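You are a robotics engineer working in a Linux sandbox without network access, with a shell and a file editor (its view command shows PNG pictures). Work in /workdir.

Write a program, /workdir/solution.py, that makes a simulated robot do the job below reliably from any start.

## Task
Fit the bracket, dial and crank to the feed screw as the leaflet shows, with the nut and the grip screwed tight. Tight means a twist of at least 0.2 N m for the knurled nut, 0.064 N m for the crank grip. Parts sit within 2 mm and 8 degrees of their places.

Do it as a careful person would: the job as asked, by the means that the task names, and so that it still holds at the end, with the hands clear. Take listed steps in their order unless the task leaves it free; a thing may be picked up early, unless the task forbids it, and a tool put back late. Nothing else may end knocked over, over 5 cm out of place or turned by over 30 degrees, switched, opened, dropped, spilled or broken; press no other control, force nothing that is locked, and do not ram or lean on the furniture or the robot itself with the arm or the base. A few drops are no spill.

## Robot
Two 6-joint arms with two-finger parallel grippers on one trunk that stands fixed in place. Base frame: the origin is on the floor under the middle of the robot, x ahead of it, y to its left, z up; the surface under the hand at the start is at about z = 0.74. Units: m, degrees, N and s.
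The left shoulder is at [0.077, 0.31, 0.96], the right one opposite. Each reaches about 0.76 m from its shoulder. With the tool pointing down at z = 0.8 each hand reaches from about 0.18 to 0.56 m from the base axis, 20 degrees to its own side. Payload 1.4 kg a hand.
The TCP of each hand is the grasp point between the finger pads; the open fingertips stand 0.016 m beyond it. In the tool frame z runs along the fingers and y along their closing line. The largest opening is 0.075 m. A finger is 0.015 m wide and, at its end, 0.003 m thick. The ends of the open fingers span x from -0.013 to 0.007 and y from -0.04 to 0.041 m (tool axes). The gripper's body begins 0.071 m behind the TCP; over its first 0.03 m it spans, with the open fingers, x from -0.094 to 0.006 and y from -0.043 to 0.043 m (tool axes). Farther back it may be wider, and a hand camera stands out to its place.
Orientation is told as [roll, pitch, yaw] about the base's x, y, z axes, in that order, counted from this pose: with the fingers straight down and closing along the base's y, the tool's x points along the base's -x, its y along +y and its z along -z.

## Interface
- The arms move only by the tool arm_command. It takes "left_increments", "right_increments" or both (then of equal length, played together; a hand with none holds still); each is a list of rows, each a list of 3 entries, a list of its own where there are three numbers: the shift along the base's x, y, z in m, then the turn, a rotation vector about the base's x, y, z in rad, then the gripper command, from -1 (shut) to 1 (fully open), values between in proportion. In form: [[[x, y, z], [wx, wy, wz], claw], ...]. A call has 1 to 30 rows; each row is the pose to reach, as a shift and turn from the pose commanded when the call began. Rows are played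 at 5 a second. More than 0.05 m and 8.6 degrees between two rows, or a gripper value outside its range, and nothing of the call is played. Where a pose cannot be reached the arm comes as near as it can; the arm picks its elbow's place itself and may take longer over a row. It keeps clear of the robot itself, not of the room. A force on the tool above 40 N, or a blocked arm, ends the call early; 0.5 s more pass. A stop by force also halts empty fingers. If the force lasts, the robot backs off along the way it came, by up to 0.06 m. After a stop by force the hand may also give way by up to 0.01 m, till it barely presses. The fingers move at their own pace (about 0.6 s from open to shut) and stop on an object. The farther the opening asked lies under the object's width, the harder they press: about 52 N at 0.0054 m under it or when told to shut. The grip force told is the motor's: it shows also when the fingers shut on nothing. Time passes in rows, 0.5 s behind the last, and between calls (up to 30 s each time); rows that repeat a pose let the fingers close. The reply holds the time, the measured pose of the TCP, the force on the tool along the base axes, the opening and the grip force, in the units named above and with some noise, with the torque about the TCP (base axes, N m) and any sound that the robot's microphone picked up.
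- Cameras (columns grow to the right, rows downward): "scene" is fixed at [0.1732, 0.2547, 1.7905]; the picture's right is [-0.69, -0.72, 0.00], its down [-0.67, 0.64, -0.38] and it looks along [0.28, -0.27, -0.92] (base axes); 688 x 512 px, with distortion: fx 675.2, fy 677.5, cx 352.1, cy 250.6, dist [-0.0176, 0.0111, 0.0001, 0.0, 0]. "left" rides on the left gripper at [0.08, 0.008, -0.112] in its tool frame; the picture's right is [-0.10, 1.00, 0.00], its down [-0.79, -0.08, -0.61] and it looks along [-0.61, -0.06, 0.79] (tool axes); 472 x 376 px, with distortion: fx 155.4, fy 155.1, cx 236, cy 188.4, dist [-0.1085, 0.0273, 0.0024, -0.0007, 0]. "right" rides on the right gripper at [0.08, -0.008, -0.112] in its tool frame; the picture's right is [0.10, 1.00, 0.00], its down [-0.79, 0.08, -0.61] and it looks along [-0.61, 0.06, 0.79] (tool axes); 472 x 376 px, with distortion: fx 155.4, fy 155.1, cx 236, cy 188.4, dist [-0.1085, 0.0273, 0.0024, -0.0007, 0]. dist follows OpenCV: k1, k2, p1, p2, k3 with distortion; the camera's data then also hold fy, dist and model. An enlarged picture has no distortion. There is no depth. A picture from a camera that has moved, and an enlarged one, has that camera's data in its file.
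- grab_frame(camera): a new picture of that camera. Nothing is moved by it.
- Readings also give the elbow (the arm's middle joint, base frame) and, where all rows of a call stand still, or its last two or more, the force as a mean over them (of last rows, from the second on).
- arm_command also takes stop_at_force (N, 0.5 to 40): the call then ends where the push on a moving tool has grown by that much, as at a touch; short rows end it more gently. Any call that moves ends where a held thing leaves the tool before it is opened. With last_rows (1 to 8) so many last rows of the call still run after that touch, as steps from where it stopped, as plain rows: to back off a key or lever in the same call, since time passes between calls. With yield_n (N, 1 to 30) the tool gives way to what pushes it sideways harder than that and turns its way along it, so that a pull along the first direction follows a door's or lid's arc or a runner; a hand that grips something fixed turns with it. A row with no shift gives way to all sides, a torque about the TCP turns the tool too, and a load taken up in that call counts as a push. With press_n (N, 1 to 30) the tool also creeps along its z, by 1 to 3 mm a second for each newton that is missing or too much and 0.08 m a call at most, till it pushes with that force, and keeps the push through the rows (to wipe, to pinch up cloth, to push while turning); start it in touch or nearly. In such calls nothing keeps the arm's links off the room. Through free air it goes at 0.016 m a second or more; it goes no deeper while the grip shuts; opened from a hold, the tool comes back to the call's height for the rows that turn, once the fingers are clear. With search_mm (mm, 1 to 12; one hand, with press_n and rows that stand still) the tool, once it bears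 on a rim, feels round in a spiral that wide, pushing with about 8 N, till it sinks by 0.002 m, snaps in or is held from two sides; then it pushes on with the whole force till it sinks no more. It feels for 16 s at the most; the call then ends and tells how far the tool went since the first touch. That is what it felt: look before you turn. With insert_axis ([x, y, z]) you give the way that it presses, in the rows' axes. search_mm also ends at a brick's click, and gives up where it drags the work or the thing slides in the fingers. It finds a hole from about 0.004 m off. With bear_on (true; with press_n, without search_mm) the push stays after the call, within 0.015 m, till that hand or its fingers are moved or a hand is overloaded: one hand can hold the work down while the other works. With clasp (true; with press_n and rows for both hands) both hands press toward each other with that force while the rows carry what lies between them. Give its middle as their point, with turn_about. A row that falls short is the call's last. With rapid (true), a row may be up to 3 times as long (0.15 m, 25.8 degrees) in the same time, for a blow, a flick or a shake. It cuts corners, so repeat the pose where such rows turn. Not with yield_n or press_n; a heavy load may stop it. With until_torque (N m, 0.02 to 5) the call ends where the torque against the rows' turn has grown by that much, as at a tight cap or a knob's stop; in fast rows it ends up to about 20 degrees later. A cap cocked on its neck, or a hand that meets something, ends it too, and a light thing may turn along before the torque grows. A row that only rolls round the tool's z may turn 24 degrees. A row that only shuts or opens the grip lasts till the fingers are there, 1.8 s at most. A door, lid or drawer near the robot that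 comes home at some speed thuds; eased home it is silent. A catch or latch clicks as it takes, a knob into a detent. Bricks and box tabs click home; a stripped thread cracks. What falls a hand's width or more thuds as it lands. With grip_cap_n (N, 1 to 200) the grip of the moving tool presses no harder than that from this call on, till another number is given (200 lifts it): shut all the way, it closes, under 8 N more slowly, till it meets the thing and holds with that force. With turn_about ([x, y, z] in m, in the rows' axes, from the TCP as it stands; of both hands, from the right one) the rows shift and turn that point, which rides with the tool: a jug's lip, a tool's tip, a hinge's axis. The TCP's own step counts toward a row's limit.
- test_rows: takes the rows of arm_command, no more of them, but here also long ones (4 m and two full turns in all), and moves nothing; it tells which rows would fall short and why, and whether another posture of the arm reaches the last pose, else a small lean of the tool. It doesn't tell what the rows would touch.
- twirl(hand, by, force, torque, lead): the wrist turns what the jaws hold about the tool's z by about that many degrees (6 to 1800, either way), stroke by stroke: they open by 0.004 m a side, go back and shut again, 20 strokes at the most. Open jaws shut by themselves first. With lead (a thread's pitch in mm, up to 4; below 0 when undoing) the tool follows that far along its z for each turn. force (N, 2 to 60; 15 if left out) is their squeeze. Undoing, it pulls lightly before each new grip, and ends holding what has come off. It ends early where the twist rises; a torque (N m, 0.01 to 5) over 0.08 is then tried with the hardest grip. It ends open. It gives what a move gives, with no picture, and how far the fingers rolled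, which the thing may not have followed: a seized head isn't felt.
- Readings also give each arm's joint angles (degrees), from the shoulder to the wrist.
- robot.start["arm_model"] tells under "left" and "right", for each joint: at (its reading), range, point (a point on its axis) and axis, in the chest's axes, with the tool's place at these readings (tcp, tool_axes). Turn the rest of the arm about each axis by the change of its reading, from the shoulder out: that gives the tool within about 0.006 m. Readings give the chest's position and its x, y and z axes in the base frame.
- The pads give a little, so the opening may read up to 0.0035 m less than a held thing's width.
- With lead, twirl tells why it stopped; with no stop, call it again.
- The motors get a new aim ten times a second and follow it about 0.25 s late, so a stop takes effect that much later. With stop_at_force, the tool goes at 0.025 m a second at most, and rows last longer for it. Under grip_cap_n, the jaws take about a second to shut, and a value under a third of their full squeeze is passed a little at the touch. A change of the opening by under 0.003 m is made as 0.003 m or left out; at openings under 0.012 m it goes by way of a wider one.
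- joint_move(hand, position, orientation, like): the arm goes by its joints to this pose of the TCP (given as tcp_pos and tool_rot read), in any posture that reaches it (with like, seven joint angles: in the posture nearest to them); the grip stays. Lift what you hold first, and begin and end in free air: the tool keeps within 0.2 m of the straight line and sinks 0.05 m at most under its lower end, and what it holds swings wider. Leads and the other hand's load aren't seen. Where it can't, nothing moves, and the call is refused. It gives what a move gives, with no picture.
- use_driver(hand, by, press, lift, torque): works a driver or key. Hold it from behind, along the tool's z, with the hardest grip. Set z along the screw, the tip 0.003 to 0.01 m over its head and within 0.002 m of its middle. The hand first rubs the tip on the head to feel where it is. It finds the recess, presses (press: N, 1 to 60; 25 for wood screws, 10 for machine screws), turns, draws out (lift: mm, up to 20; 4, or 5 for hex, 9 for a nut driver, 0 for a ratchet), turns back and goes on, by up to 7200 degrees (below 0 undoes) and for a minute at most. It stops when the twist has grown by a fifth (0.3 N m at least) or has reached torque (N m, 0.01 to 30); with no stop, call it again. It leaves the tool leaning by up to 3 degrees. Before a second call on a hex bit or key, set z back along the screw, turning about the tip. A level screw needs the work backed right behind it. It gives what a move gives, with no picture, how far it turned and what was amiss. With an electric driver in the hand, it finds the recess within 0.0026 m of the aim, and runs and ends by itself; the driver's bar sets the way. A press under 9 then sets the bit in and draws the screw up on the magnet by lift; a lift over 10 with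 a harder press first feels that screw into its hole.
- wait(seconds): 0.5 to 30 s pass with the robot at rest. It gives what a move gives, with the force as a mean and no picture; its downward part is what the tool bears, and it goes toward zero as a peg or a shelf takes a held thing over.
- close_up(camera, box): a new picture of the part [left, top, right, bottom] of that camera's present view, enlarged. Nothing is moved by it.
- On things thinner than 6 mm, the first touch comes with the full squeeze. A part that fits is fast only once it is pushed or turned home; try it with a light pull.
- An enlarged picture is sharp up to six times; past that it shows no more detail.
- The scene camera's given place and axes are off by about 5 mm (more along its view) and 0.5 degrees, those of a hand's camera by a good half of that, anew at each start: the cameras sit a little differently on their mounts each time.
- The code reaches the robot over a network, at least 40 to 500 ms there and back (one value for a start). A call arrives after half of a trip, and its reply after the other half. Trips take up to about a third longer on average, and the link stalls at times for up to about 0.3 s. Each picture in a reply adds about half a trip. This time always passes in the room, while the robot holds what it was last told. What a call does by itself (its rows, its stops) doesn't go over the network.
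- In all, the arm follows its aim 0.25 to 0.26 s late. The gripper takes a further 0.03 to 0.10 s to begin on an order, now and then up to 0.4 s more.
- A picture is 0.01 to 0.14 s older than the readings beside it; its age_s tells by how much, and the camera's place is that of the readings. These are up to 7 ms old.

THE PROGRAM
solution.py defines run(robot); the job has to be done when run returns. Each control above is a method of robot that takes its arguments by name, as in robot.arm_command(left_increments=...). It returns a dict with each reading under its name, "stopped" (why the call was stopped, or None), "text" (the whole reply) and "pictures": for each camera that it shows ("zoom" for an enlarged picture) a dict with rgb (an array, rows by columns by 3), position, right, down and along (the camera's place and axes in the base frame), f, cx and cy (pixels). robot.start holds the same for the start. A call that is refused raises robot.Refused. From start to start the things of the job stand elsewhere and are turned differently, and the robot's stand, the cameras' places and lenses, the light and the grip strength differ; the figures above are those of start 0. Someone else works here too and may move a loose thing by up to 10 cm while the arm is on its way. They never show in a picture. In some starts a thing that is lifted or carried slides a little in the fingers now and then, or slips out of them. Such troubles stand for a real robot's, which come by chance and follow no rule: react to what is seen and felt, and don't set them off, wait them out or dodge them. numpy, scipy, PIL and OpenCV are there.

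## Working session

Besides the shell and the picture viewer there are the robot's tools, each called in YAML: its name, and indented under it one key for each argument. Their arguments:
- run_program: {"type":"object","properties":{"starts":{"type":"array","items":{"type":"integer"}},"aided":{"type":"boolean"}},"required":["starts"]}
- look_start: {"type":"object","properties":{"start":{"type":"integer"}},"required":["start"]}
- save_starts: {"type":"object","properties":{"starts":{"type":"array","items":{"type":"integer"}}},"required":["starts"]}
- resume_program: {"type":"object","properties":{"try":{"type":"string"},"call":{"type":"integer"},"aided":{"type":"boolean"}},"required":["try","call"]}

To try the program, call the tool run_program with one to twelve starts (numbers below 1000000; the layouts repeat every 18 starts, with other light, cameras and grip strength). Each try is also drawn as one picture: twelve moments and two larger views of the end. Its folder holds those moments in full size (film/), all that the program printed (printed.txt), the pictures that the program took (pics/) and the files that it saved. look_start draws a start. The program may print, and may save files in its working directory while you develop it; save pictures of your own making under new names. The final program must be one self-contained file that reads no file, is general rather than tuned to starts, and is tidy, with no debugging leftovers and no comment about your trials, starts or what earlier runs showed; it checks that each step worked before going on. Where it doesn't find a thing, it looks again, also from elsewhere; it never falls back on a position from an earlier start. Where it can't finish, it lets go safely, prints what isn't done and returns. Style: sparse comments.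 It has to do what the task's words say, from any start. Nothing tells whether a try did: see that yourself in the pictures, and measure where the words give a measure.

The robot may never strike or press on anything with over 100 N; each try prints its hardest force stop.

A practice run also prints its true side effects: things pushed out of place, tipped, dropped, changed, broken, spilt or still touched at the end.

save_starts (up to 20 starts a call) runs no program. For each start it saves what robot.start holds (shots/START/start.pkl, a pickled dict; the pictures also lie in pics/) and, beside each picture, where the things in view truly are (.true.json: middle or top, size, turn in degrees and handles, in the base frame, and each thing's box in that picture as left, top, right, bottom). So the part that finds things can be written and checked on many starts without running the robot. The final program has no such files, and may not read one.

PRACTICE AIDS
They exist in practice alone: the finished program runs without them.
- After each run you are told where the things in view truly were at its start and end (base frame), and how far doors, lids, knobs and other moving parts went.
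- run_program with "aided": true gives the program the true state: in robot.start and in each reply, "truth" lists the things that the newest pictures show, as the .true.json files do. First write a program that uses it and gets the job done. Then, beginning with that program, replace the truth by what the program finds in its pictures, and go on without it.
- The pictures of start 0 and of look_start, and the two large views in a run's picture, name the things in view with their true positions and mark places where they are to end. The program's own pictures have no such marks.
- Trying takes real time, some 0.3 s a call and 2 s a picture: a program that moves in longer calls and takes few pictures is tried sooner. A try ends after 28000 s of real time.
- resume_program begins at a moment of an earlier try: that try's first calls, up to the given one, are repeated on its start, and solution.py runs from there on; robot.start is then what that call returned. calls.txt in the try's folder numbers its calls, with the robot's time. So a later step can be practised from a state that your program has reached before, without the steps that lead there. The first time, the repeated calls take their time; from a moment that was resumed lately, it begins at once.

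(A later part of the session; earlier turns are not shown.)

```bash
cd /workdir && cat src/h_work.py
```

```text
class Handler(Planner):
    """Picks parts up, measures them in the hand and sets them down."""

    def glide(self, arm, goal, step=0.005, within=1.2 * MM, clear=False):
        """Goes to a pose nearly above or below, trimming the lag on the way. False if it is held up.

        clear: the way is known to be free."""
        level = raised(goal, max(0, arm.pose[2, 3] - goal[2, 3]))
        off = gap(level, arm.pose)
        if norm(off[:2]) > 0.008 or norm(off[3:]) > 0.07:
            arm.follow([level], 0.01, 0.05)
        aim = arm.readings([goal])[0]
        drop = aim[2, 3] - arm.read[2, 3]
        count = int(abs(drop) / step) + 1
        for k in range(1, count + (7 if clear else 4)):
            want = raised(aim, -drop * max(1 - k / count, 0))
            move = gap(want, arm.read)
            if k > count and norm(move[:3] * [1, 1, 0.4 if clear else 0.8]) < within:
                break
            if norm(move[:3]) > 0.03 or norm(move[3:]) > 0.12:
                return False
            for again in (False, True):
                if arm.steer(want, 0 if again or k > count else drop / count):
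                    return False
                note("  glide", arm.pose[2, 3] - BOARD_TOP, gap(want, arm.read), gap(arm.command, arm.read)[:3], arm.force / 1e3, round(np.degrees(arm.q[2])))
                off = gap(arm.read, want)
                if clear or (drop > 0 or off[2] < 0.003) and (again or not arm.load or norm(off[:2]) < 1.3 * MM):
                    break
            else:
                return False
        return arm.read[2, 3] - aim[2, 3] < 0.0025

    def in_sight(self, arm, tool, part, pose):
        """The share of a part at that pose that no other thing hides from a hand's camera."""
        arm.lens.T = tool @ arm.mount
        return arm.lens.clear(apply(pose, part.kind.shape.edges[::3, 0]), self.landmarks() + self.bodies(part)).mean()

    def find_held(self, arm, part, views, loose, pivots, others):
        """Updates how a part sits between the fingers; it may have slid or pivoted there."""
        pose, (across, axis, along) = arm.pose @ arm.held, arm.pose[:3, :3].T

        def attempt(turns, slides):
            guesses = [nudge(pose, np.r_[across * a + along * b, axis * turn], apply(arm.pose, PAD))
                       for turn in turns for a in slides for b in slides]
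            return locate(views, part.kind.shape, guesses, 0.006, spread(loose, loose, 0.2, 0.2), others, axis * pivots)

        T, support = attempt([0], [0])
        for enough, turns, slides in [(0.68, np.arange(-4, 5) * 0.035, [0]), (0.58, np.arange(-4, 5) * 0.15, np.arange(-2, 3) * 0.009)]:
            if support < enough and pivots > 0.03:
                wider = attempt(turns, slides)
                if wider[1] > support + 0.05:
                    T, support = wider
        note("held", support, gap(T, pose), "at", apply(inv(self.base), T[:3, 3]), tilt_of(T), views=views, bodies=[(part.kind.shape, T), *others])
        if support > 0.48:
            part.pose, arm.held = T, inv(arm.pose) @ T
        return support > 0.48

    def in_hand(self, arm, part, pivots=0.05):
        part.pose = arm.pose @ arm.held
        view = self.dress(arm.zoom(part.corners(0.008)), arm)
        return self.find_held(arm, part, [view], 2, pivots, self.landmarks() + self.bodies(part))

    def overlook(self, arm, tool, part, carried=False):
        """The lowest pose above a grasp from which the hand's camera has the part in sight."""
        poses = [arm.above(tool, rise) for rise in (0.035, 0.06, 0.08)]
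        shown = [self.in_sight(arm, T, part, T @ arm.held if carried else part.pose) for T in poses]
        return poses[np.argmax(np.minimum(shown, 0.85))]

    def approach(self, arm, part, G):
        """Brings the open fingers round a part."""
        kind, threaded = part.kind, self.threaded(part)
        arm.jaws(gape(kind) * MM)
        self.travel(arm, arm.above(part.pose @ G, 0.035) if threaded else self.overlook(arm, part.pose @ G, part))
        self.look(arm)
        if not threaded:
            view = self.dress(arm.zoom(part.corners(0.015)), arm)
            pose, support = self.measure(view, part, 0.012, tilt=nearest_rest(kind, part.pose))
            if support < 0.55:
                raise Lost(f"the {kind.name} isn't where it was")
            if not kind.period:
                pose = pose @ frame(R=rot_z(yaw_of(inv(pose) @ part.pose)))
            moved, part.pose = gap(pose, part.pose), pose
            note("moved", moved)
            if norm(moved[:3]) > 0.015 or norm(moved[3:]) > 0.25:
                raise Trouble(f"the {kind.name} lies otherwise than it seemed")
        if gap(arm.pose, part.pose @ G)[2] > 0.045:
            arm.follow([raised(part.pose @ G, 0.025)], 0.01, 0.05)
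        for _ in range(2):
            free = self.glide(arm, part.pose @ G, 0.008)
            arm.held = inv(arm.pose) @ part.pose
            hidden = not threaded and self.in_sight(arm, arm.pose, part, part.pose) < 0.5
            if not (hidden or self.in_hand(arm, part, 0.02) or threaded) or not free and gap(arm.pose, part.pose @ G)[2] > 0.004:
                raise Lost(f"the fingers didn't get round the {kind.name}")
            if norm(gap(part.pose @ G, arm.pose)[:3] * [1, 1, 2]) < 2.5 * MM:
                break

    def close_on(self, arm, part):
        arm.jaws(0, grip_cap_n=25)
        note("width", arm.width * 1e3, self.robot.last[arm.side + "_grasp_force"])
        if not any(-5 < arm.width / MM - width < 3 for width in (part.kind.width, part.kind.flange) if width):
            raise Lost(f"the fingers didn't close on the {part.kind.name}")
        arm.load, arm.held = part, inv(arm.pose) @ part.pose

    def take(self, arm, part, G):
        self.approach(arm, part, G)
        self.close_on(arm, part)
        part.home = part.pose
        if not self.threaded(part):
            arm.follow([raised(arm.pose, 0.02), self.overlook(arm, arm.pose, part, True)], 0.01)
            if not self.in_hand(arm, part):
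                raise Trouble(f"the {part.kind.name} sits oddly in the fingers")
        note("grasp miss", gap(arm.held, inv(G)))

    def let_go(self, arm):
        kind, arm.load = arm.load.kind if arm.load else None, None
        arm.jaws(max(gape(kind) * MM if kind else 0, min(arm.width + 0.014 * (arm.claw < -0.9), 0.075)))

    def release(self, arm, rise):
        self.let_go(arm)
        arm.follow([arm.above(arm.pose, rise)], 0.02)

    def set_down(self, arm, target):
        part = arm.load
        for shift in np.array([(0, 0), (-1.5, 0), (1.5, 0), (0, 1.5), (0, -1.5)]) * MM:
            self.travel(arm, raised(target, 0.02) @ inv(arm.held))
            self.look(arm)
            self.in_hand(arm, part)
            self.glide(arm, nudge(target, np.r_[shift, 0.5 * MM, 0, 0, 0]) @ inv(arm.held), within=1.5 * MM)
            note("set down", gap(part.pose, target))
            if gap(part.pose, target)[2] < 0.005:
                break
        self.let_go(arm)
        arm.follow([raised(arm.pose, 0.02), self.overlook(arm, arm.pose, part)], 0.02)
        view = self.dress(arm.zoom(part.corners(0.02)), arm)
        part.pose, support = self.measure(view, part, 0.012, tilt=nearest_rest(part.kind, target))
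        truth(self, TRUE[part.kind])
        if support < 0.55:
            raise Lost(f"the {part.kind.name} didn't stay where it was set down")

    def lift_off(self, arm):
        """Raises a held part that is on or over its place till it is free."""
        part = arm.load
        if norm(gap(part.pose, self.seat(part))[:2]) < 0.02:
            free = raised(arm.pose, max(0.005, BOARD_TOP + entry(part) + 0.008 - part.pose[2, 3]))
            self.glide(arm, free, clear=True, within=0.004)
            arm.follow([arm.above(free, 0.012)], 0.01)

    def put_aside(self, arm):
        """Frees a hand that holds a part."""
        part, G = arm.load, inv(arm.held)
        if self.threaded(part, 0.004 if part.kind in THREADS else 0.008):
            return self.release(arm, 0.2 - part.seat)
        self.lift_off(arm)
        if part.kind is GRIP and tilt_of(part.home) < 10 and self.pick_ease(arm, part, [part.home @ G])[0] > -2:
            return self.set_down(arm, part.home)
        rests = [t for t in RESTS.get(part.kind, ()) if t < 180]
        for tilts in ([0], rests, [180]) if part.kind is not GRIP else [rests]:
            for spot in self.free_spots(part)[:40] if tilts else []:
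                for _, target in self.puts(arm, part, G, spot, tilts):
                    return self.set_down(arm, target)
        self.set_down(arm, part.home)

    def hand_over(self, giver):
        """Turns a held part over by passing it to the other hand, which sets it down."""
        part = giver.load
        plan = self.plan_handover(giver)
        taker = plan.arm
        note("HANDOVER", plan.merit, plan.target[:3, 3], tilt_of(plan.target), "pitch", tilt_of(plan.grasp @ frame(R=TOOL_DOWN)))

        def tool(back):
            return part.pose @ plan.grasp @ frame([0, 0, -back])

        taker.jaws(gape(part.kind) * MM)
        self.travel(giver, plan.target @ inv(giver.held))
        self.look(giver)
        self.in_hand(giver, part)
        self.travel(taker, tool(0.04), polite=True)
        self.look(taker)
        try:
            for back in (0.02, 0, 0):
                view = self.dress(taker.zoom(part.corners(0.012)), taker)
                pose, support = locate([view], part.kind.shape, [part.pose], 0.01, spread(3, 3, 1.5, 1.5))
                note("offered", support, gap(pose, part.pose), view=view, bodies=[(part.kind.shape, pose)])
                if support < 0.5:
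                    raise Trouble(f"the {part.kind.name} can't be made out in the other hand")
                part.pose = pose
                if norm(gap(tool(back), taker.pose)[:3]) > 0.008 and taker.follow([tool(back)], 0.008, 0.05):
                    raise Trouble(f"the {taker.side} hand can't get at the {part.kind.name}")
                taker.trim(tool(back))
            self.close_on(taker, part)
            self.let_go(giver)
        finally:
            empty = taker if giver.load else giver
            self.let_go(empty)
            empty.follow([empty.pose @ frame([0, 0, -0.045])], 0.01)
        if not self.in_hand(taker, part):
            raise Trouble(f"the {part.kind.name} sits oddly in the fingers")
        self.put_aside(taker)


class Arc:
    """The way of a hand round a part on its thread, with the turns at which a stroke pauses."""

    def __init__(self, arm, grasp, base, yaws, door, foot):
        self.arm, self.grasp, self.axes = arm, grasp, base[:3, :3]
        self.yaw = self.door = door     # the turn at which the hand can come and go
        self.stops = np.linspace(yaws[0], yaws[-1], int((yaws[0] - yaws[-1]) / 40) + 2)
        self.feet = np.tile(foot, (len(self.stops), 1))     # where the hand finds the part from each
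        self.idle = np.zeros(len(self.stops))               # the twist that the joints' friction shows there

    def foot(self, yaw):
        return np.array([np.interp(-yaw, -self.stops, c) for c in self.feet.T])

    def tool(self, yaw):
        return frame(self.foot(yaw), self.axes @ rot_z(yaw)) @ self.grasp

    def turn(self, yaw, lift=0.0, sink=0.0):
        shares = np.linspace(0, 1, int(abs(yaw - self.yaw) / 6) + 2)
        poses = [raised(self.tool(self.yaw + s * (yaw - self.yaw)), lift * min(1, 2 - 2 * s) - s * sink) for s in shares]
        self.yaw, self.feet = yaw, self.feet - UP * sink
        return self.arm.swing(poses, hold=1)

    def twist(self):
        """The torque on the hand about the part's axis."""
        return self.arm.moment[2] + np.cross(self.arm.pose[:3, 3] - self.foot(self.yaw), self.arm.force)[2]


class Fitter(Handler):
    """Sets parts on the screw, with the free hand's camera watching from the side."""

    def watch(self, arm, tools, point):
        """Brings the free hand's camera to where it sees the point across the working hand's line of sight."""
        helper, ahead = self.other(arm), heading_of(tools[0])
        poses = [helper.pose]
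        for heading, far, high, pitch, squint in product(range(-110, 111, 20), (0.22, 0.27, 0.33), (0.03, 0.09),
                                                         (30, 50), (-35, 0, 35)):
            if heading * helper.sign < 35 and abs(wrap(heading - ahead, 180)) > 35:
                R = hand_axes(heading + squint, pitch)
                poses.append(frame(point + rot_z(heading) @ [-far, 0, high] - R @ helper.mount[:3, 3], R))
        rays = point - (poses @ helper.mount)[:, :3, 3]
        across = np.abs(np.cross(unit(rays), rot_z(ahead)[:, 0])[:, 2])
        merit = (across - 1.5 * np.linalg.norm(rays, axis=1) + 0.1 * np.minimum(helper.room(poses) - 5, 0)
                 + 20 * np.minimum(self.clearance(poses, hand_balls(75), np.r_[self.obstacles(), self.SPINDLE]) - 0.04, 0)
                 + 20 * np.minimum(self.apart(helper.balls(poses), arm.balls(tools)) - 0.065, 0))
        merit[0] += 0.15
        points = point + np.array(list(product((-1, 0, 1), (-1, 0, 1), (-2, -1, 0, 1)))) * 0.022
        best = -np.inf, None
        for i in np.argsort(-merit)[:40]:
            helper.lens.T = poses[i] @ helper.mount
            best = max(best, (merit[i] + helper.lens.clear(points, [(hand(75), poses[i])]).mean(), i))
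        note("watch", best[1], best[0], across[best[1]], norm(rays[best[1]]))
        if helper.opening < 70:
            helper.jaws(0.075)
        if best[1]:
            self.travel(helper, poses[best[1]], polite=True)
            self.look(helper)

    def register(self, view, shape, pose, others, reach, loose):
        """Sets a camera's place right by a thing whose place is known."""
        T, support = locate([view], shape, [pose], reach, loose, others, least=0.02)
        note("  sight", support, gap(T, pose)[:3])
        if support > 0.35:
            view.T = pose @ inv(T) @ view.T

    def sights(self, arms, part, points):
        """Enlarged pictures, each with its camera's place set right by the stack and then by what the part goes on."""
        stack = [p for p in self.parts if p.fitted and p is not part and p.kind not in (CRANK, WASHER, GRIP)]
        whole = Group([(SCREW, np.eye(4)), *((p.kind.shape, inv(self.base) @ p.pose) for p in stack)])
        rest = [(BOARD, self.base), *(p.body for p in self.parts if p.pose is not None and p not in stack)]
        if part.kind in THREADS:
            points = np.r_[points, apply(self.base, [(x, y, 0.138) for x in (-0.02, 0.02) for y in (-0.02, 0.02)])]
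        for a in arms:
            if np.abs(a.q - a.fixes[-1][0]).max() > 0.35:
                self.look(a)
        views = [self.dress(a.zoom(points), a) for a in arms]
        for v in views:
            self.register(v, whole, self.base, rest, 0.004, spread(1.5, 1.5, 0.01, 0.01))
        shape, pose = SCREW, self.base
        if part.kind is GRIP:
            self.find_standing(self.crank, views)
            shape, pose = self.crank.body
        for v in views:
            others = [b for b in self.landmarks() + self.bodies() if b[0] is not shape]
            self.register(v, shape, pose, others, 0.001, spread(0.5, 0.2, 0.01, 0.01))
        return views

    def gauge(self, arm, pivots):
        """Measures the held part against what it goes on, from both hands. Returns by how much it was off."""
        part = arm.load
        part.pose = arm.pose @ arm.held
        before, mouth = gap(part.pose, self.seat(part)), np.r_[self.seat(part)[:2, 3], BOARD_TOP + entry(part)]
        points = np.r_[part.corners(0.006), [mouth, np.r_[mouth[:2], min(mouth[2], part.pose[2, 3]) - 0.025]]]
        views = self.sights([arm, self.other(arm)], part, points)
        stack = [(SCREW, self.base), *(p.body for p in self.parts if p.fitted)]
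        seen = self.find_held(arm, part, views, 3, pivots, stack)
        truth(self, TRUE[part.kind])
        if not seen and not self.threaded(part):
            raise Trouble(f"the {part.kind.name} can't be made out over its place")
        return norm((gap(part.pose, self.seat(part)) - before)[:3])

    def find_standing(self, part, views, fall=0.0):
        """Measures a part that stands on the screw and may have fallen by up to `fall`. False if it isn't seen."""
        kind, others = part.kind, self.landmarks() + self.bodies(part)

        def attempt(guesses, reach, shift, z, tilt):
            return locate(views, kind.shape, guesses, reach, spread(shift, z, tilt, 4 if kind.period else 0), others)

        pose, support = attempt([raised(part.pose, -d) @ frame(R=rot_z(turn)) for d in np.linspace(0, fall, int(fall / 0.004) + 1)
                                 for turn in (range(-9, 10, 2) if kind.period else [0])], 0.004, 0.7, 3, 2)
        if support < 0.75:
            seated = attempt([self.seat(part, yaw_of(inv(self.base) @ pose))], 0, 0.7, 0.7, 2)
            cocked = attempt([nudge(pose, np.r_[0, 0, 0, rot_z(way)[:, 0] * lean])
                              for way in range(0, 360, 45) for lean in (0.07, 0.14)], 0.004, 2, 3, 3)
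            note("  first, seated, cocked", support, seated[1], cocked[1])
            pose, support = max((pose, support), seated, (cocked[0], cocked[1] - 0.08), key=lambda f: f[1])
        note("inspect", kind.name, support, gap(pose, self.seat(part)), views=views, bodies=[(kind.shape, pose)])
        truth(self, TRUE[kind])
        if support > 0.52:
            part.pose = pose
        return support > 0.52

    def inspect(self, part, arms, fall=0.0):
        views = self.sights(arms, part, np.r_[part.corners(0.008), part.corners(0.008) - UP * fall])
        return self.find_standing(part, views, fall)

    def release_height(self, arm, yaw):
        """How low the held part's foot can go before it or the fingertips meet something."""
        part = arm.load
        if part.kind in THREADS:
            return entry(part) - 5.5 * MM
        if part.kind is CRANK and abs(wrap(yaw + 90)) > 10:
            return 0.1645
        x, y, z = apply(inv(arm.held), FINGER_CORNER)
        aside = np.hypot(np.hypot(x, y) / MM, part.kind.width / 2)
        under = [p.seat + top * MM for p in self.parts if p.fitted for _, r, top in p.kind.bulk if r > aside - 3]
        return max(part.seat, max(under, default=0) + MM - z) + 0.5 * MM

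    def check_hold(self, arm, yaw):
        part = arm.load
        if self.place_ease(arm, part, [self.seat(part, yaw) @ inv(arm.held)])[0] < -3:
            raise Trouble(f"the {part.kind.name} has shifted too far in the fingers")

    def lower(self, arm, yaw):
        """Takes the held part down to where it can be let go, backing off and measuring anew where it catches."""
        part, top = arm.load, entry(arm.load) + 0.006
        narrows = 0.158 if part.kind in (DIAL, FIBRE) else 0.171    # just over where the bore becomes a close fit

        def go(height, shift=(0, 0), **options):
            pose = nudge(self.seat(part, yaw), np.r_[shift, height - part.seat, 0, 0, 0])
            return self.glide(arm, pose @ inv(arm.held), **options)

        # A touch from above drives the soft hand forward, so the aim is a little short.
        shifts = np.array([(-0.6, 0), (-0.6, 0), (-1.4, 0), (0.3, 0), (-0.6, 0.8), (-0.6, -0.8)]) * MM
        for tries, shift in enumerate(shifts @ rot_z(heading_of(arm.pose))[:2, :2].T):
            start = min(top, part.pose[2, 3] - BOARD_TOP + 0.011 * (tries > 0))
            for _ in range(3):
                self.check_hold(arm, yaw)
                go(start, shift, within=MM, clear=start > entry(part) + 0.004)
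                if self.gauge(arm, 0.05 if start > entry(part) else 0.02) < 1.5 * MM:
                    break
            low = self.release_height(arm, yaw)
            for height in [narrows, low] if low + 0.004 < narrows < start - 0.004 else [low]:
                free = go(height, shift, within=1.5 * MM)
                self.gauge(arm, 0)
                aside = norm(gap(part.pose, self.seat(part))[:2])
                if part.pose[2, 3] - BOARD_TOP > height + 0.003 or height == low and aside > 0.002:
                    note("BLOCKED", free, height, aside * 1e3)
                    break
                if height > low and aside > 0.0013:
                    go(height, shift)
            else:
                return
        raise Trouble(f"the {part.kind.name} won't go down")

    def bring(self, arm, target):
        """Takes the held part to its place and as far down as the fingers can go. Returns its turn there."""
        part, yaw = arm.load, yaw_of(inv(self.base) @ target)
        threaded = self.threaded(part)
        height = part.pose[2, 3] - BOARD_TOP + MM if threaded else entry(part) + 0.02

        def tool(z, turn=yaw):
            return raised(self.seat(part, turn), z - part.seat) @ inv(arm.held)

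        self.check_hold(arm, yaw)
        if threaded:
            now = yaw_of(inv(self.base) @ part.pose)
            yaw = now + wrap(yaw - now) if part.kind.period else now
            path = [tool(height, turn) for turn in np.linspace(now, yaw, 8)]
        else:
            self.travel(arm, tool(height))
            self.look(arm)
            path = [tool(height)]
        self.watch(arm, [*path[::-1], tool((height + part.seat) / 2, yaw), tool(part.seat, yaw)],
                   raised(self.seat(part), entry(part) - part.seat)[:3, 3])
        if threaded:
            arm.follow(path, 0.01, 0.06)
        self.gauge(arm, 0.05)
        self.lower(arm, yaw)
        return yaw

    def try_thread(self, arm, target):
        """Whether the held grip meets a thread in the crank; from the crank's wrong face it sinks right in."""
        grip, crank = arm.load, self.crank
        yaw = self.bring(arm, target)
        for height in (-0.002, -0.006):
            self.glide(arm, raised(self.seat(grip, yaw), height) @ inv(arm.held), 0.003)
            self.gauge(arm, 0)
            x, y, z = apply(inv(crank.pose), grip.pose[:3, 3])
            note("PROBE", np.array([x - THROW, y, z]), arm.force / 1e3)
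        if np.hypot(x - THROW, y) > 0.003 or z > 0.009:
            raise Trouble("the grip didn't go into the crank")
        self.lift_off(arm)
        return z > grip.seat - crank.seat + 0.002

    def slide_on(self, arm, target):
        part, yaw = arm.load, self.bring(arm, target)
        if part.kind in THREADS:
            self.start_thread(arm, yaw)
        self.release(arm, 0.2 - (part.pose[2, 3] - BOARD_TOP) if part.kind is not GRIP else 0.035)
        self.check_seat(part, [arm] if part.kind in THREADS else self.arms)

    def check_seat(self, part, arms):
        seat = self.seat(part, yaw_of(inv(self.base) @ part.pose))
        part.pose = raised(seat, part.pose[2, 3] - seat[2, 3])
        if not self.inspect(part, arms, 0 if part.kind in THREADS else max(0, part.pose[2, 3] - seat[2, 3])):
            raise Lost(f"the {part.kind.name} isn't seen on the screw")
        yaw, off = yaw_of(inv(self.base) @ part.pose), gap(part.pose, seat)
        askew = part.kind.period and abs(wrap(yaw + 90, part.kind.period)) > 8
        cocked = tilt_of(part.pose) > (7 if part.kind in (CRANK, WASHER) else 4)
        if part.kind not in THREADS and max(norm(off[:2]), abs(off[2])) < 0.002 and not askew and not cocked:
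            part.pose, part.fitted = self.seat(part, yaw), True

    def start_thread(self, arm, yaw):
        """Gives the held part a first bit of a turn, so that it stands when let go."""
        part, G = arm.load, inv(arm.held)
        self.park(self.other(arm))
        yaws = self.sweep(arm, part, G)
        turn = float(np.clip(wrap(yaw - yaws[-1] - 90) + 90, 5, 70)) if len(yaws) else 5
        height = self.release_height(arm, yaw) - part.seat
        poses = [raised(self.seat(part, yaw - t), height - THREADS[part.kind].lead * t / 180) @ G for t in np.linspace(0, turn, 12)]
        arm.swing(poses, hold=1)
        note("start thread", turn, "M", arm.moment, arm.force / 1e3)
        self.let_go(arm)
        arm.swing([raised(T, 0.002) for T in poses[::-1]], hold=1)
        truth(self, TRUE[part.kind])

    def sight_foot(self, arc, part, yaw):
        """By how much the part stands off where the arc has it."""
        arm, foot = arc.arm, arc.foot(yaw)
        arm.held = inv(arm.pose) @ frame(foot, self.base[:3, :3])
        return part.pose[:3, 3] - foot if self.in_hand(arm, part, 0) else np.zeros(3)

    def feel_out(self, part):
        """Takes the open fingers round a part once, noting where it shows and what the bare turn takes."""
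        arm, G, yaws = self.plan_strokes(part)
        note("strokes", arm.side, tilt_of(G @ frame(R=TOOL_DOWN)), yaws[0], yaws[-1])
        self.park(self.other(arm))
        height = part.pose[2, 3] - BOARD_TOP - part.seat
        room = arm.room([raised(self.seat(part, yaw) @ G, height + 0.035) for yaw in yaws])
        door = yaws[np.argmax(np.minimum(room, 6) - 0.01 * np.arange(len(yaws)))]
        part.pose = raised(self.seat(part, door), height)
        self.approach(arm, part, G)
        arc = Arc(arm, G, self.base, yaws, door, part.pose[:3, 3])
        arm.jaws((gape(part.kind) + 6) * MM)
        for i, yaw in enumerate(arc.stops):
            arc.turn(yaw)
            arc.idle[i] = arc.twist()
            arc.feet[i:] += self.sight_foot(arc, part, yaw)
            note(" dry", yaw, arc.idle[i], apply(inv(self.base), arc.feet[i]))
        return arc

    def stroke(self, arc, part):
        """Grips the part and turns it till the arc ends or it resists. Returns the last twist, and the stops passed."""
        arm, kind, thread = arc.arm, part.kind, THREADS[part.kind]
        arc.turn(arc.stops[0], lift=0.003)
        arc.feet += 0.6 * np.clip(self.sight_foot(arc, part, arc.yaw), -0.003, 0.003)
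        arm.trim(arc.tool(arc.yaw))
        arm.jaws(0, grip_cap_n=thread.squeeze)
        if abs(arm.width / MM - kind.width) > 4:
            raise Trouble(f"the fingers missed the {kind.name}")
        for i, yaw in enumerate(arc.stops[1:], 1):
            sink = thread.lead * (arc.yaw - yaw) / 360
            stopped = arc.turn(yaw, sink=sink)
            twist = arc.twist() - arc.idle[i]
            note("  piece", i, "twist", twist, "w", arm.width * 1e3, gap(arc.tool(yaw), arm.pose), arm.force / 1e3, stopped)
            if stopped or twist > 0.05 + 0.4 * thread.tight:
                arc.feet += UP * sink
                break
        arm.jaws((gape(kind) + 6) * MM)
        return twist, i

    def screw_down(self, part):
        """Turns a part home stroke by stroke, till it resists again and again with the twist asked."""
        kind, thread = part.kind, THREADS[part.kind]
        arc = self.feel_out(part)
        twists = []
        for _ in range(int(0.014 / thread.lead * 360 / np.ptp(arc.stops))):
            twist, passed = self.stroke(arc, part)
            truth(self, TRUE[kind])
            twists = [*twists, twist] if passed == 1 else []
            if len(twists) >= 4:
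                break
        arc.turn(arc.door, lift=0.003)
        part.pose = raised(self.seat(part), arc.feet[:, 2].mean() - BOARD_TOP - part.seat)
        seen = self.inspect(part, [arc.arm])
        self.release(arc.arm, 0.035)
        note("twists", twists)
        if not seen or part.pose[2, 3] - BOARD_TOP - part.seat > 0.0018 or max(twists, default=0) < thread.tight:
            raise Trouble(f"the {kind.name} isn't tight yet")
        part.pose, part.fitted = self.seat(part), True

    def find_handle(self, arm):
        """Measures the turn of the crank with its grip on. False if it isn't seen."""
        crank, grip = self.crank, self.parts[-1]
        whole = Group([(CRANK.shape, np.eye(4)), (GRIP.shape, frame([THROW, 0, grip.seat - crank.seat]))])
        views = self.sights([arm], crank, np.r_[crank.corners(0.006), grip.corners(0.006)])
        others = self.landmarks() + [p.body for p in self.parts if p not in (crank, grip)]
        pose, support = max((locate(views, whole, [self.seat(crank, yaw)], 0, spread(0.4, 0.4, 0.3, 3), others)
                             for yaw in range(-99, -83, 3)), key=lambda f: f[1])
        note("handle", support, gap(pose, self.seat(crank)), views=views, bodies=[(whole, pose)])
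        if support > 0.5:
            crank.pose = self.seat(crank, yaw_of(inv(self.base) @ pose))
        return support > 0.5

    def centre_crank(self):
        """Tightening drags the crank through its play on the square; this pushes it back by its grip."""
        crank, grip = self.crank, self.parts[-1]
        forward = self.base[:3, 0]

        def miss():
            return np.radians(-90 - yaw_of(inv(self.base) @ crank.pose)) * THROW

        if miss() < 1.2 * MM:
            return
        arm, G, yaws = self.plan_strokes(grip)
        room = np.minimum(*(arm.room([nudge(self.seat(grip, yaw) @ G, np.r_[shift, 0, 0, 0]) for yaw in yaws])
                            for shift in (UP * 0.035, forward * 0.035)))
        yaw = yaws[np.argmax(np.minimum(room, 5) + 3 * np.abs(np.sin(np.radians(yaws))))]
        grip.pose = self.seat(grip, yaw)
        self.approach(arm, grip, G)
        for excess in np.minimum(np.arange(0.016, 0.052, 0.004), 0.032):
            seen = self.find_handle(arm)
            note("centre", excess, miss() * 1e3)
            truth(self, "grip")
            if not seen or miss() < 1.2 * MM:
                break
            grip.pose = self.seat(grip, yaw)
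            arm.trim(grip.pose @ G)
            arm.jaws(0, grip_cap_n=THREADS[GRIP].squeeze)
            start, way = arm.command, miss()
            shifts = np.r_[np.linspace(0, way + excess, 10), np.linspace(way + excess, way, 4)]
            arm.play([nudge(start, np.r_[forward * shift, 0, 0, 0]) for shift in shifts], hold=1)
            arm.jaws((gape(GRIP) + 6) * MM)
        self.release(arm, 0.035)
```

```bash
cd /workdir && cat src/g_plan.py; sh build.sh e0.py; (timeout 1500 python t10.py > t10.out 2>&1 &)
```

```text
def gape(kind):
    """How wide the fingers open for a part, in mm."""
    return round(max(kind.width, kind.flange) + 14)


def grasp(kind, yaw, pitch):
    """The tool in a part's frame, with the pads' ends on the part's axis."""
    R = hand_axes(yaw, pitch)
    beyond = 0 if pitch > 55 else 4 if kind.height > 24 else 1
    point = rot_z(yaw) @ [beyond, 0, kind.hold + 7.6] + [22 * (kind is CRANK), 0, 0]
    return frame(point * MM - R @ PAD, R)


def dip(tool, floor):
    """How much higher a hand has to be for its fingertips to clear a floor."""
    return max(0, floor + 0.6 * MM - apply(tool, [FINGER_CORNER, (-0.005, 0, 0.016)])[:, 2].min())


@dataclass
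class Plan:
    merit: float
    arm: Arm
    grasp: np.ndarray
    target: np.ndarray      # where the part is to go


class Planner(Bench):
    """Chooses hand, lean and heading by reach and room."""

    def ease(self, arm, poses, lift, opening, blocks):
        """How well the hand can be at each pose and lifted above it; 0 is just enough, 10 is plenty."""
        both = [*poses, *(raised(T, lift) for T in poses)]
        room = arm.room(both) - np.repeat([3, 0.5], len(poses))
        clear = np.minimum(self.clearance(both, hand_balls(opening), blocks),
                           self.limb_clearance(arm, arm.chain.solve(both)[0], blocks) - 0.005)
        return np.minimum(np.minimum(room * 0.8, 10), np.where(clear < 0, clear / MM, 4 + clear / MM)).reshape(2, -1).min(0)

    def pick_ease(self, arm, part, poses):
        aside = np.array([abs(wrap(heading_of(T) - bearing(T[:3, 3] - arm.chain.root))) for T in poses])
        blocks = self.obstacles([part])
        if not self.threaded(part):
            blocks = np.r_[blocks, self.SPINDLE]
        return self.ease(arm, poses, 0.035, gape(part.kind), blocks) * (1 - aside / 600)

    def place_ease(self, arm, part, poses):
        """The ease of hand poses that hold a part on its seat."""
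        top = part.pose[2, 3] - BOARD_TOP if self.threaded(part) else entry(part) + 0.015
        blocks = self.obstacles([p for p in self.parts if p.fitted or p is part])
        return self.ease(arm, poses, top + 0.005 - part.seat, gape(part.kind), blocks)

    def grasps(self, kind, pose, pitch):
        """The ways to close on a part with the hand at about this lean."""
        tilt = tilt_of(pose)
        yaws = range(0, 360, 180 if kind is CRANK else 10)
        if tilt > 135:
            lift = max(0, kind.height - 10 - kind.hold) * MM
            return [overturned(kind) @ raised(grasp(kind, yaw, pitch), lift) for yaw in yaws
                    if kind is not BRACKET or abs(wrap(yaw, 180)) < 25]
        ways = [grasp(kind, bearing(-pose[2, :2]), tilt + pitch)] if tilt > 45 else [grasp(kind, yaw, pitch) for yaw in yaws]
        foot = apply(inv(self.base), [*pose[:2, 3], lowest(kind, pose)])
        floor = foot[2] + BOARD_TOP if tilt > 45 or foot[2] < 0.003 else 0
        return [inv(pose) @ raised(pose @ G, dip(pose @ G, floor)) for G in ways]

    def yaws(self, part, G):
        """The turns that a part may be given on the screw."""
        if part.kind is BRACKET:
            return np.array([90, -90])
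        if part.kind is CRANK:
            return np.array([-90] if self.threaded(part) else [-90, -115, -130, -150, -65, -50, -30])
        return np.arange(-120, 121, 10) - heading_of(G)

    def plan(self, part, pose):
        """The best way to take the part from that pose straight to the screw."""
        kind, tilt, threaded = part.kind, tilt_of(pose), self.threaded(part)
        if tilt > 135:
            return None
        pitches = np.array([70, 80, 90]) - tilt if tilt > 45 else (45, 60, 72) if threaded else (45, 40, 52)
        best = Plan(-np.inf, None, None, None)
        for arm, pitch in product(self.arms, pitches):
            grasps = self.grasps(kind, pose, pitch)
            picks = self.pick_ease(arm, part, [pose @ G for G in grasps])
            for i in np.argsort(-picks)[:None if kind.period else 1]:
                if picks[i] < max(0, best.merit - 2):
                    break
                G = grasps[i]
                yaws = self.yaws(part, G)
                targets = [self.seat(part, yaw) for yaw in yaws]
                places = self.place_ease(arm, part, [T @ G for T in targets])
                aside = np.abs(wrap(yaws + heading_of(G) + 35 * arm.sign - 40 * (kind in THREADS)))
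                merit = np.minimum(places, picks[i]) + 0.1 * (places + picks[i]) - 0.01 * aside - 0.05 * abs(pitch - pitches[0])
                if kind is CRANK:
                    merit += 4 * (yaws == -90)
                j = np.where(places >= 0, merit, -np.inf).argmax()
                if places[j] >= 0 and merit[j] > best.merit:
                    best = Plan(merit[j], arm, G, targets[j])
        return best if best.arm else None

    def free_spots(self, part):
        """Empty patches of the board, the handiest first."""
        blocks = np.r_[self.obstacles([part]), self.SPINDLE]
        spots = np.array(list(product(np.arange(-0.14, 0.07, 0.035), np.arange(-0.315, 0.32, 0.035), [0.004])))
        size = max(part.kind.height / 2, *(abs(x) + r for x, r, _ in part.kind.bulk)) * MM
        spots = spots[self.distances(spots, blocks[blocks[:, 6] > MM]) > size + 0.012] * [1, 1, 0]
        return sorted(apply(self.base, spots), key=lambda p: 0.3 * norm(p - part.pose[:3, 3])
                      + min(abs(norm((p - a.chain.root)[:2]) - 0.36) for a in self.arms))

    def puts(self, arm, part, G, spot, tilts):
        """The ways to set a held part down at a spot with one of these tilts, as (ease, pose)."""
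        poses = []
        for tilt, heading in product(tilts, range(-110, 111, 20)):
            if tilt % 180 == 0:
                pose = resting(part.kind, spot, 0, tilt)
                poses.append(nudge(pose, np.r_[0, 0, 0, UP * np.radians(heading - heading_of(pose @ G))]))
            else:
                # A nut that stood on its head is left leaning a little that way, and drops flat when let go.
                lean = 8 * (part.kind is NUT and tilt_of(part.pose) > 135)
                poses += [resting(part.kind, spot, heading + side, tilt + lean) @ frame(R=rot_z(side - heading_of(G)))
                          for side in (0, 180)]
        poses = [raised(T, min(dip(T @ G, BOARD_TOP), 0.004)) for T in poses]
        ease = self.pick_ease(arm, part, [T @ G for T in poses])
        return sorted(((e, T) for e, T in zip(ease, poses) if e >= 2), key=lambda p: -p[0])

    def picks(self, part):
        """The best ways to take a part up, whatever is to follow."""
        tilt, found = tilt_of(part.pose), []
        for arm in self.arms:
            grasps = [G for pitch in ((52, 48, 35) if tilt > 135 else (0, 15, 30, 45))
                      for G in self.grasps(part.kind, part.pose, pitch)]
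            ease = self.pick_ease(arm, part, [part.pose @ G for G in grasps])
            found += [Plan(ease[i], arm, grasps[i], None) for i in np.argsort(-ease)[:3 if part.kind.period else 1]
                      if ease[i] >= 0]
        return sorted(found, key=lambda p: -p.merit)

    def plan_ferry(self, part):
        """A way to set the part down on the board, upright or on its side, so that it can go on from there."""
        tilts = [t for t in (0, *RESTS.get(part.kind, ())) if t < 180 and (t or part.kind is not GRIP)]
        picks, best = self.picks(part)[:3], None
        for spot, pick in product(self.free_spots(part)[:40], picks):
            for put, target in self.puts(pick.arm, part, pick.grasp, spot, tilts)[:6]:
                ease = min(put, pick.merit + 3)
                if best and ease <= best.merit:
                    break
                onward = self.plan(part, target)
                if onward and (not best or onward.merit > best.merit):
                    best = Plan(min(ease, onward.merit), pick.arm, pick.grasp, target)
                if best and best.merit >= min(6, pick.merit + 3):
                    return best
        return best

    def plan_handover(self, giver):
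        """Where to hold a part out so that the other hand gets it from its top side, and that hand's grasp."""
        part, taker, opening = giver.load, self.other(giver), gape(giver.load.kind)
        balls, back, G = hand_balls(opening), frame([0, 0, -0.04]), inv(giver.held)

        def swept(T):
            return np.concatenate([np.c_[apply(T @ frame([0, 0, -d]), balls[:, :3]), balls[:, 3]] for d in (0, 0.02, 0.04)])

        ways = [frame([x, 0, 0]) @ W for pitch in (10, 22, 34, 45) for W in self.grasps(part.kind, self.base, pitch)
                for x in ((-0.03, -0.022, 0.02) if part.kind is CRANK else (0,))]
        gaps = self.apart(np.array([swept(W) for W in ways]), swept(G))
        places = [(x, y, z) for x in (0.3, 0.37) for y in (-0.1, 0, 0.1) for z in (0.9, 0.96)]
        poses = np.array([frame(places[i % len(places)], R) for i, R in enumerate(Rotation.random(8000, 0).as_matrix())])
        blocks = np.r_[self.obstacles([part]), self.SPINDLE]

        def ease(arm, tools):
            both = np.concatenate([tools, tools @ back])
            q, room = arm.chain.solve(both)
            clear = np.minimum(self.clearance(both, balls, blocks), self.limb_clearance(arm, q, blocks))
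            return np.minimum(room - 4, clear / MM - 10).reshape(2, -1).min(0)

        giving = ease(giver, poses @ G)
        poses, giving = poses[giving > 0], giving[giving > 0]
        best = Plan(0, None, None, None)
        for i in np.argsort(-gaps)[:40:2] if len(ways) > 40 else np.argsort(-gaps):
            if gaps[i] < 0.002 or not len(poses):
                break
            merit = np.minimum(np.minimum(giving, ease(taker, poses @ ways[i])), min(gaps[i] / MM * 2, 20))
            for j in np.argsort(-merit)[:5]:
                limbs = giver.chain.limb(giver.chain.solve([poses[j] @ G])[0])
                if merit[j] > best.merit and self.apart(taker.balls([poses[j] @ ways[i]]), limbs)[0] > 0.04:
                    best = Plan(merit[j], taker, ways[i], poses[j])
        if not best.arm:
            raise Trouble(f"the {part.kind.name} can't be passed to the other hand")
        return best

    def sweep(self, arm, part, G):
        """The longest run of turns, falling, through which the hand can hold a part on its thread."""
        yaws = np.arange(130, -131, -5) - heading_of(G)
        poses = [self.seat(part, yaw) @ G for yaw in yaws]
        ease = self.ease(arm, poses, 0.01, gape(part.kind), self.obstacles([p for p in self.parts if p.fitted or p is part]))
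        rates = np.abs(np.gradient(arm.chain.solve(poses)[0], axis=0)).max(1) / np.radians(5)
        good = yaws[(ease > 1) & (rates < 1.9)]
        return max(np.split(good, np.flatnonzero(np.diff(good) < -6) + 1), key=len)

    def plan_strokes(self, part):
        """The hand, grasp and turns for screwing a part down."""
        options = [(arm, frame(np.array([1 + (pitch - 45) / 6, 0, -2]) * MM) @ grasp(part.kind, 0, pitch), pitch)
                   for pitch in (45, 55, 65, 75) for arm in self.arms]
        sweeps = [self.sweep(arm, part, G) for arm, G, _ in options]
        i = np.argmax([min(len(s), 29) - 0.1 * o[2] for s, o in zip(sweeps, options)])
        if len(sweeps[i]) < 8:
            raise Trouble(f"no hand can turn the {part.kind.name}")
        cut = max(0, len(sweeps[i]) - 29) // 2
        return *options[i][:2], sweeps[i][cut:cut + 29]
```

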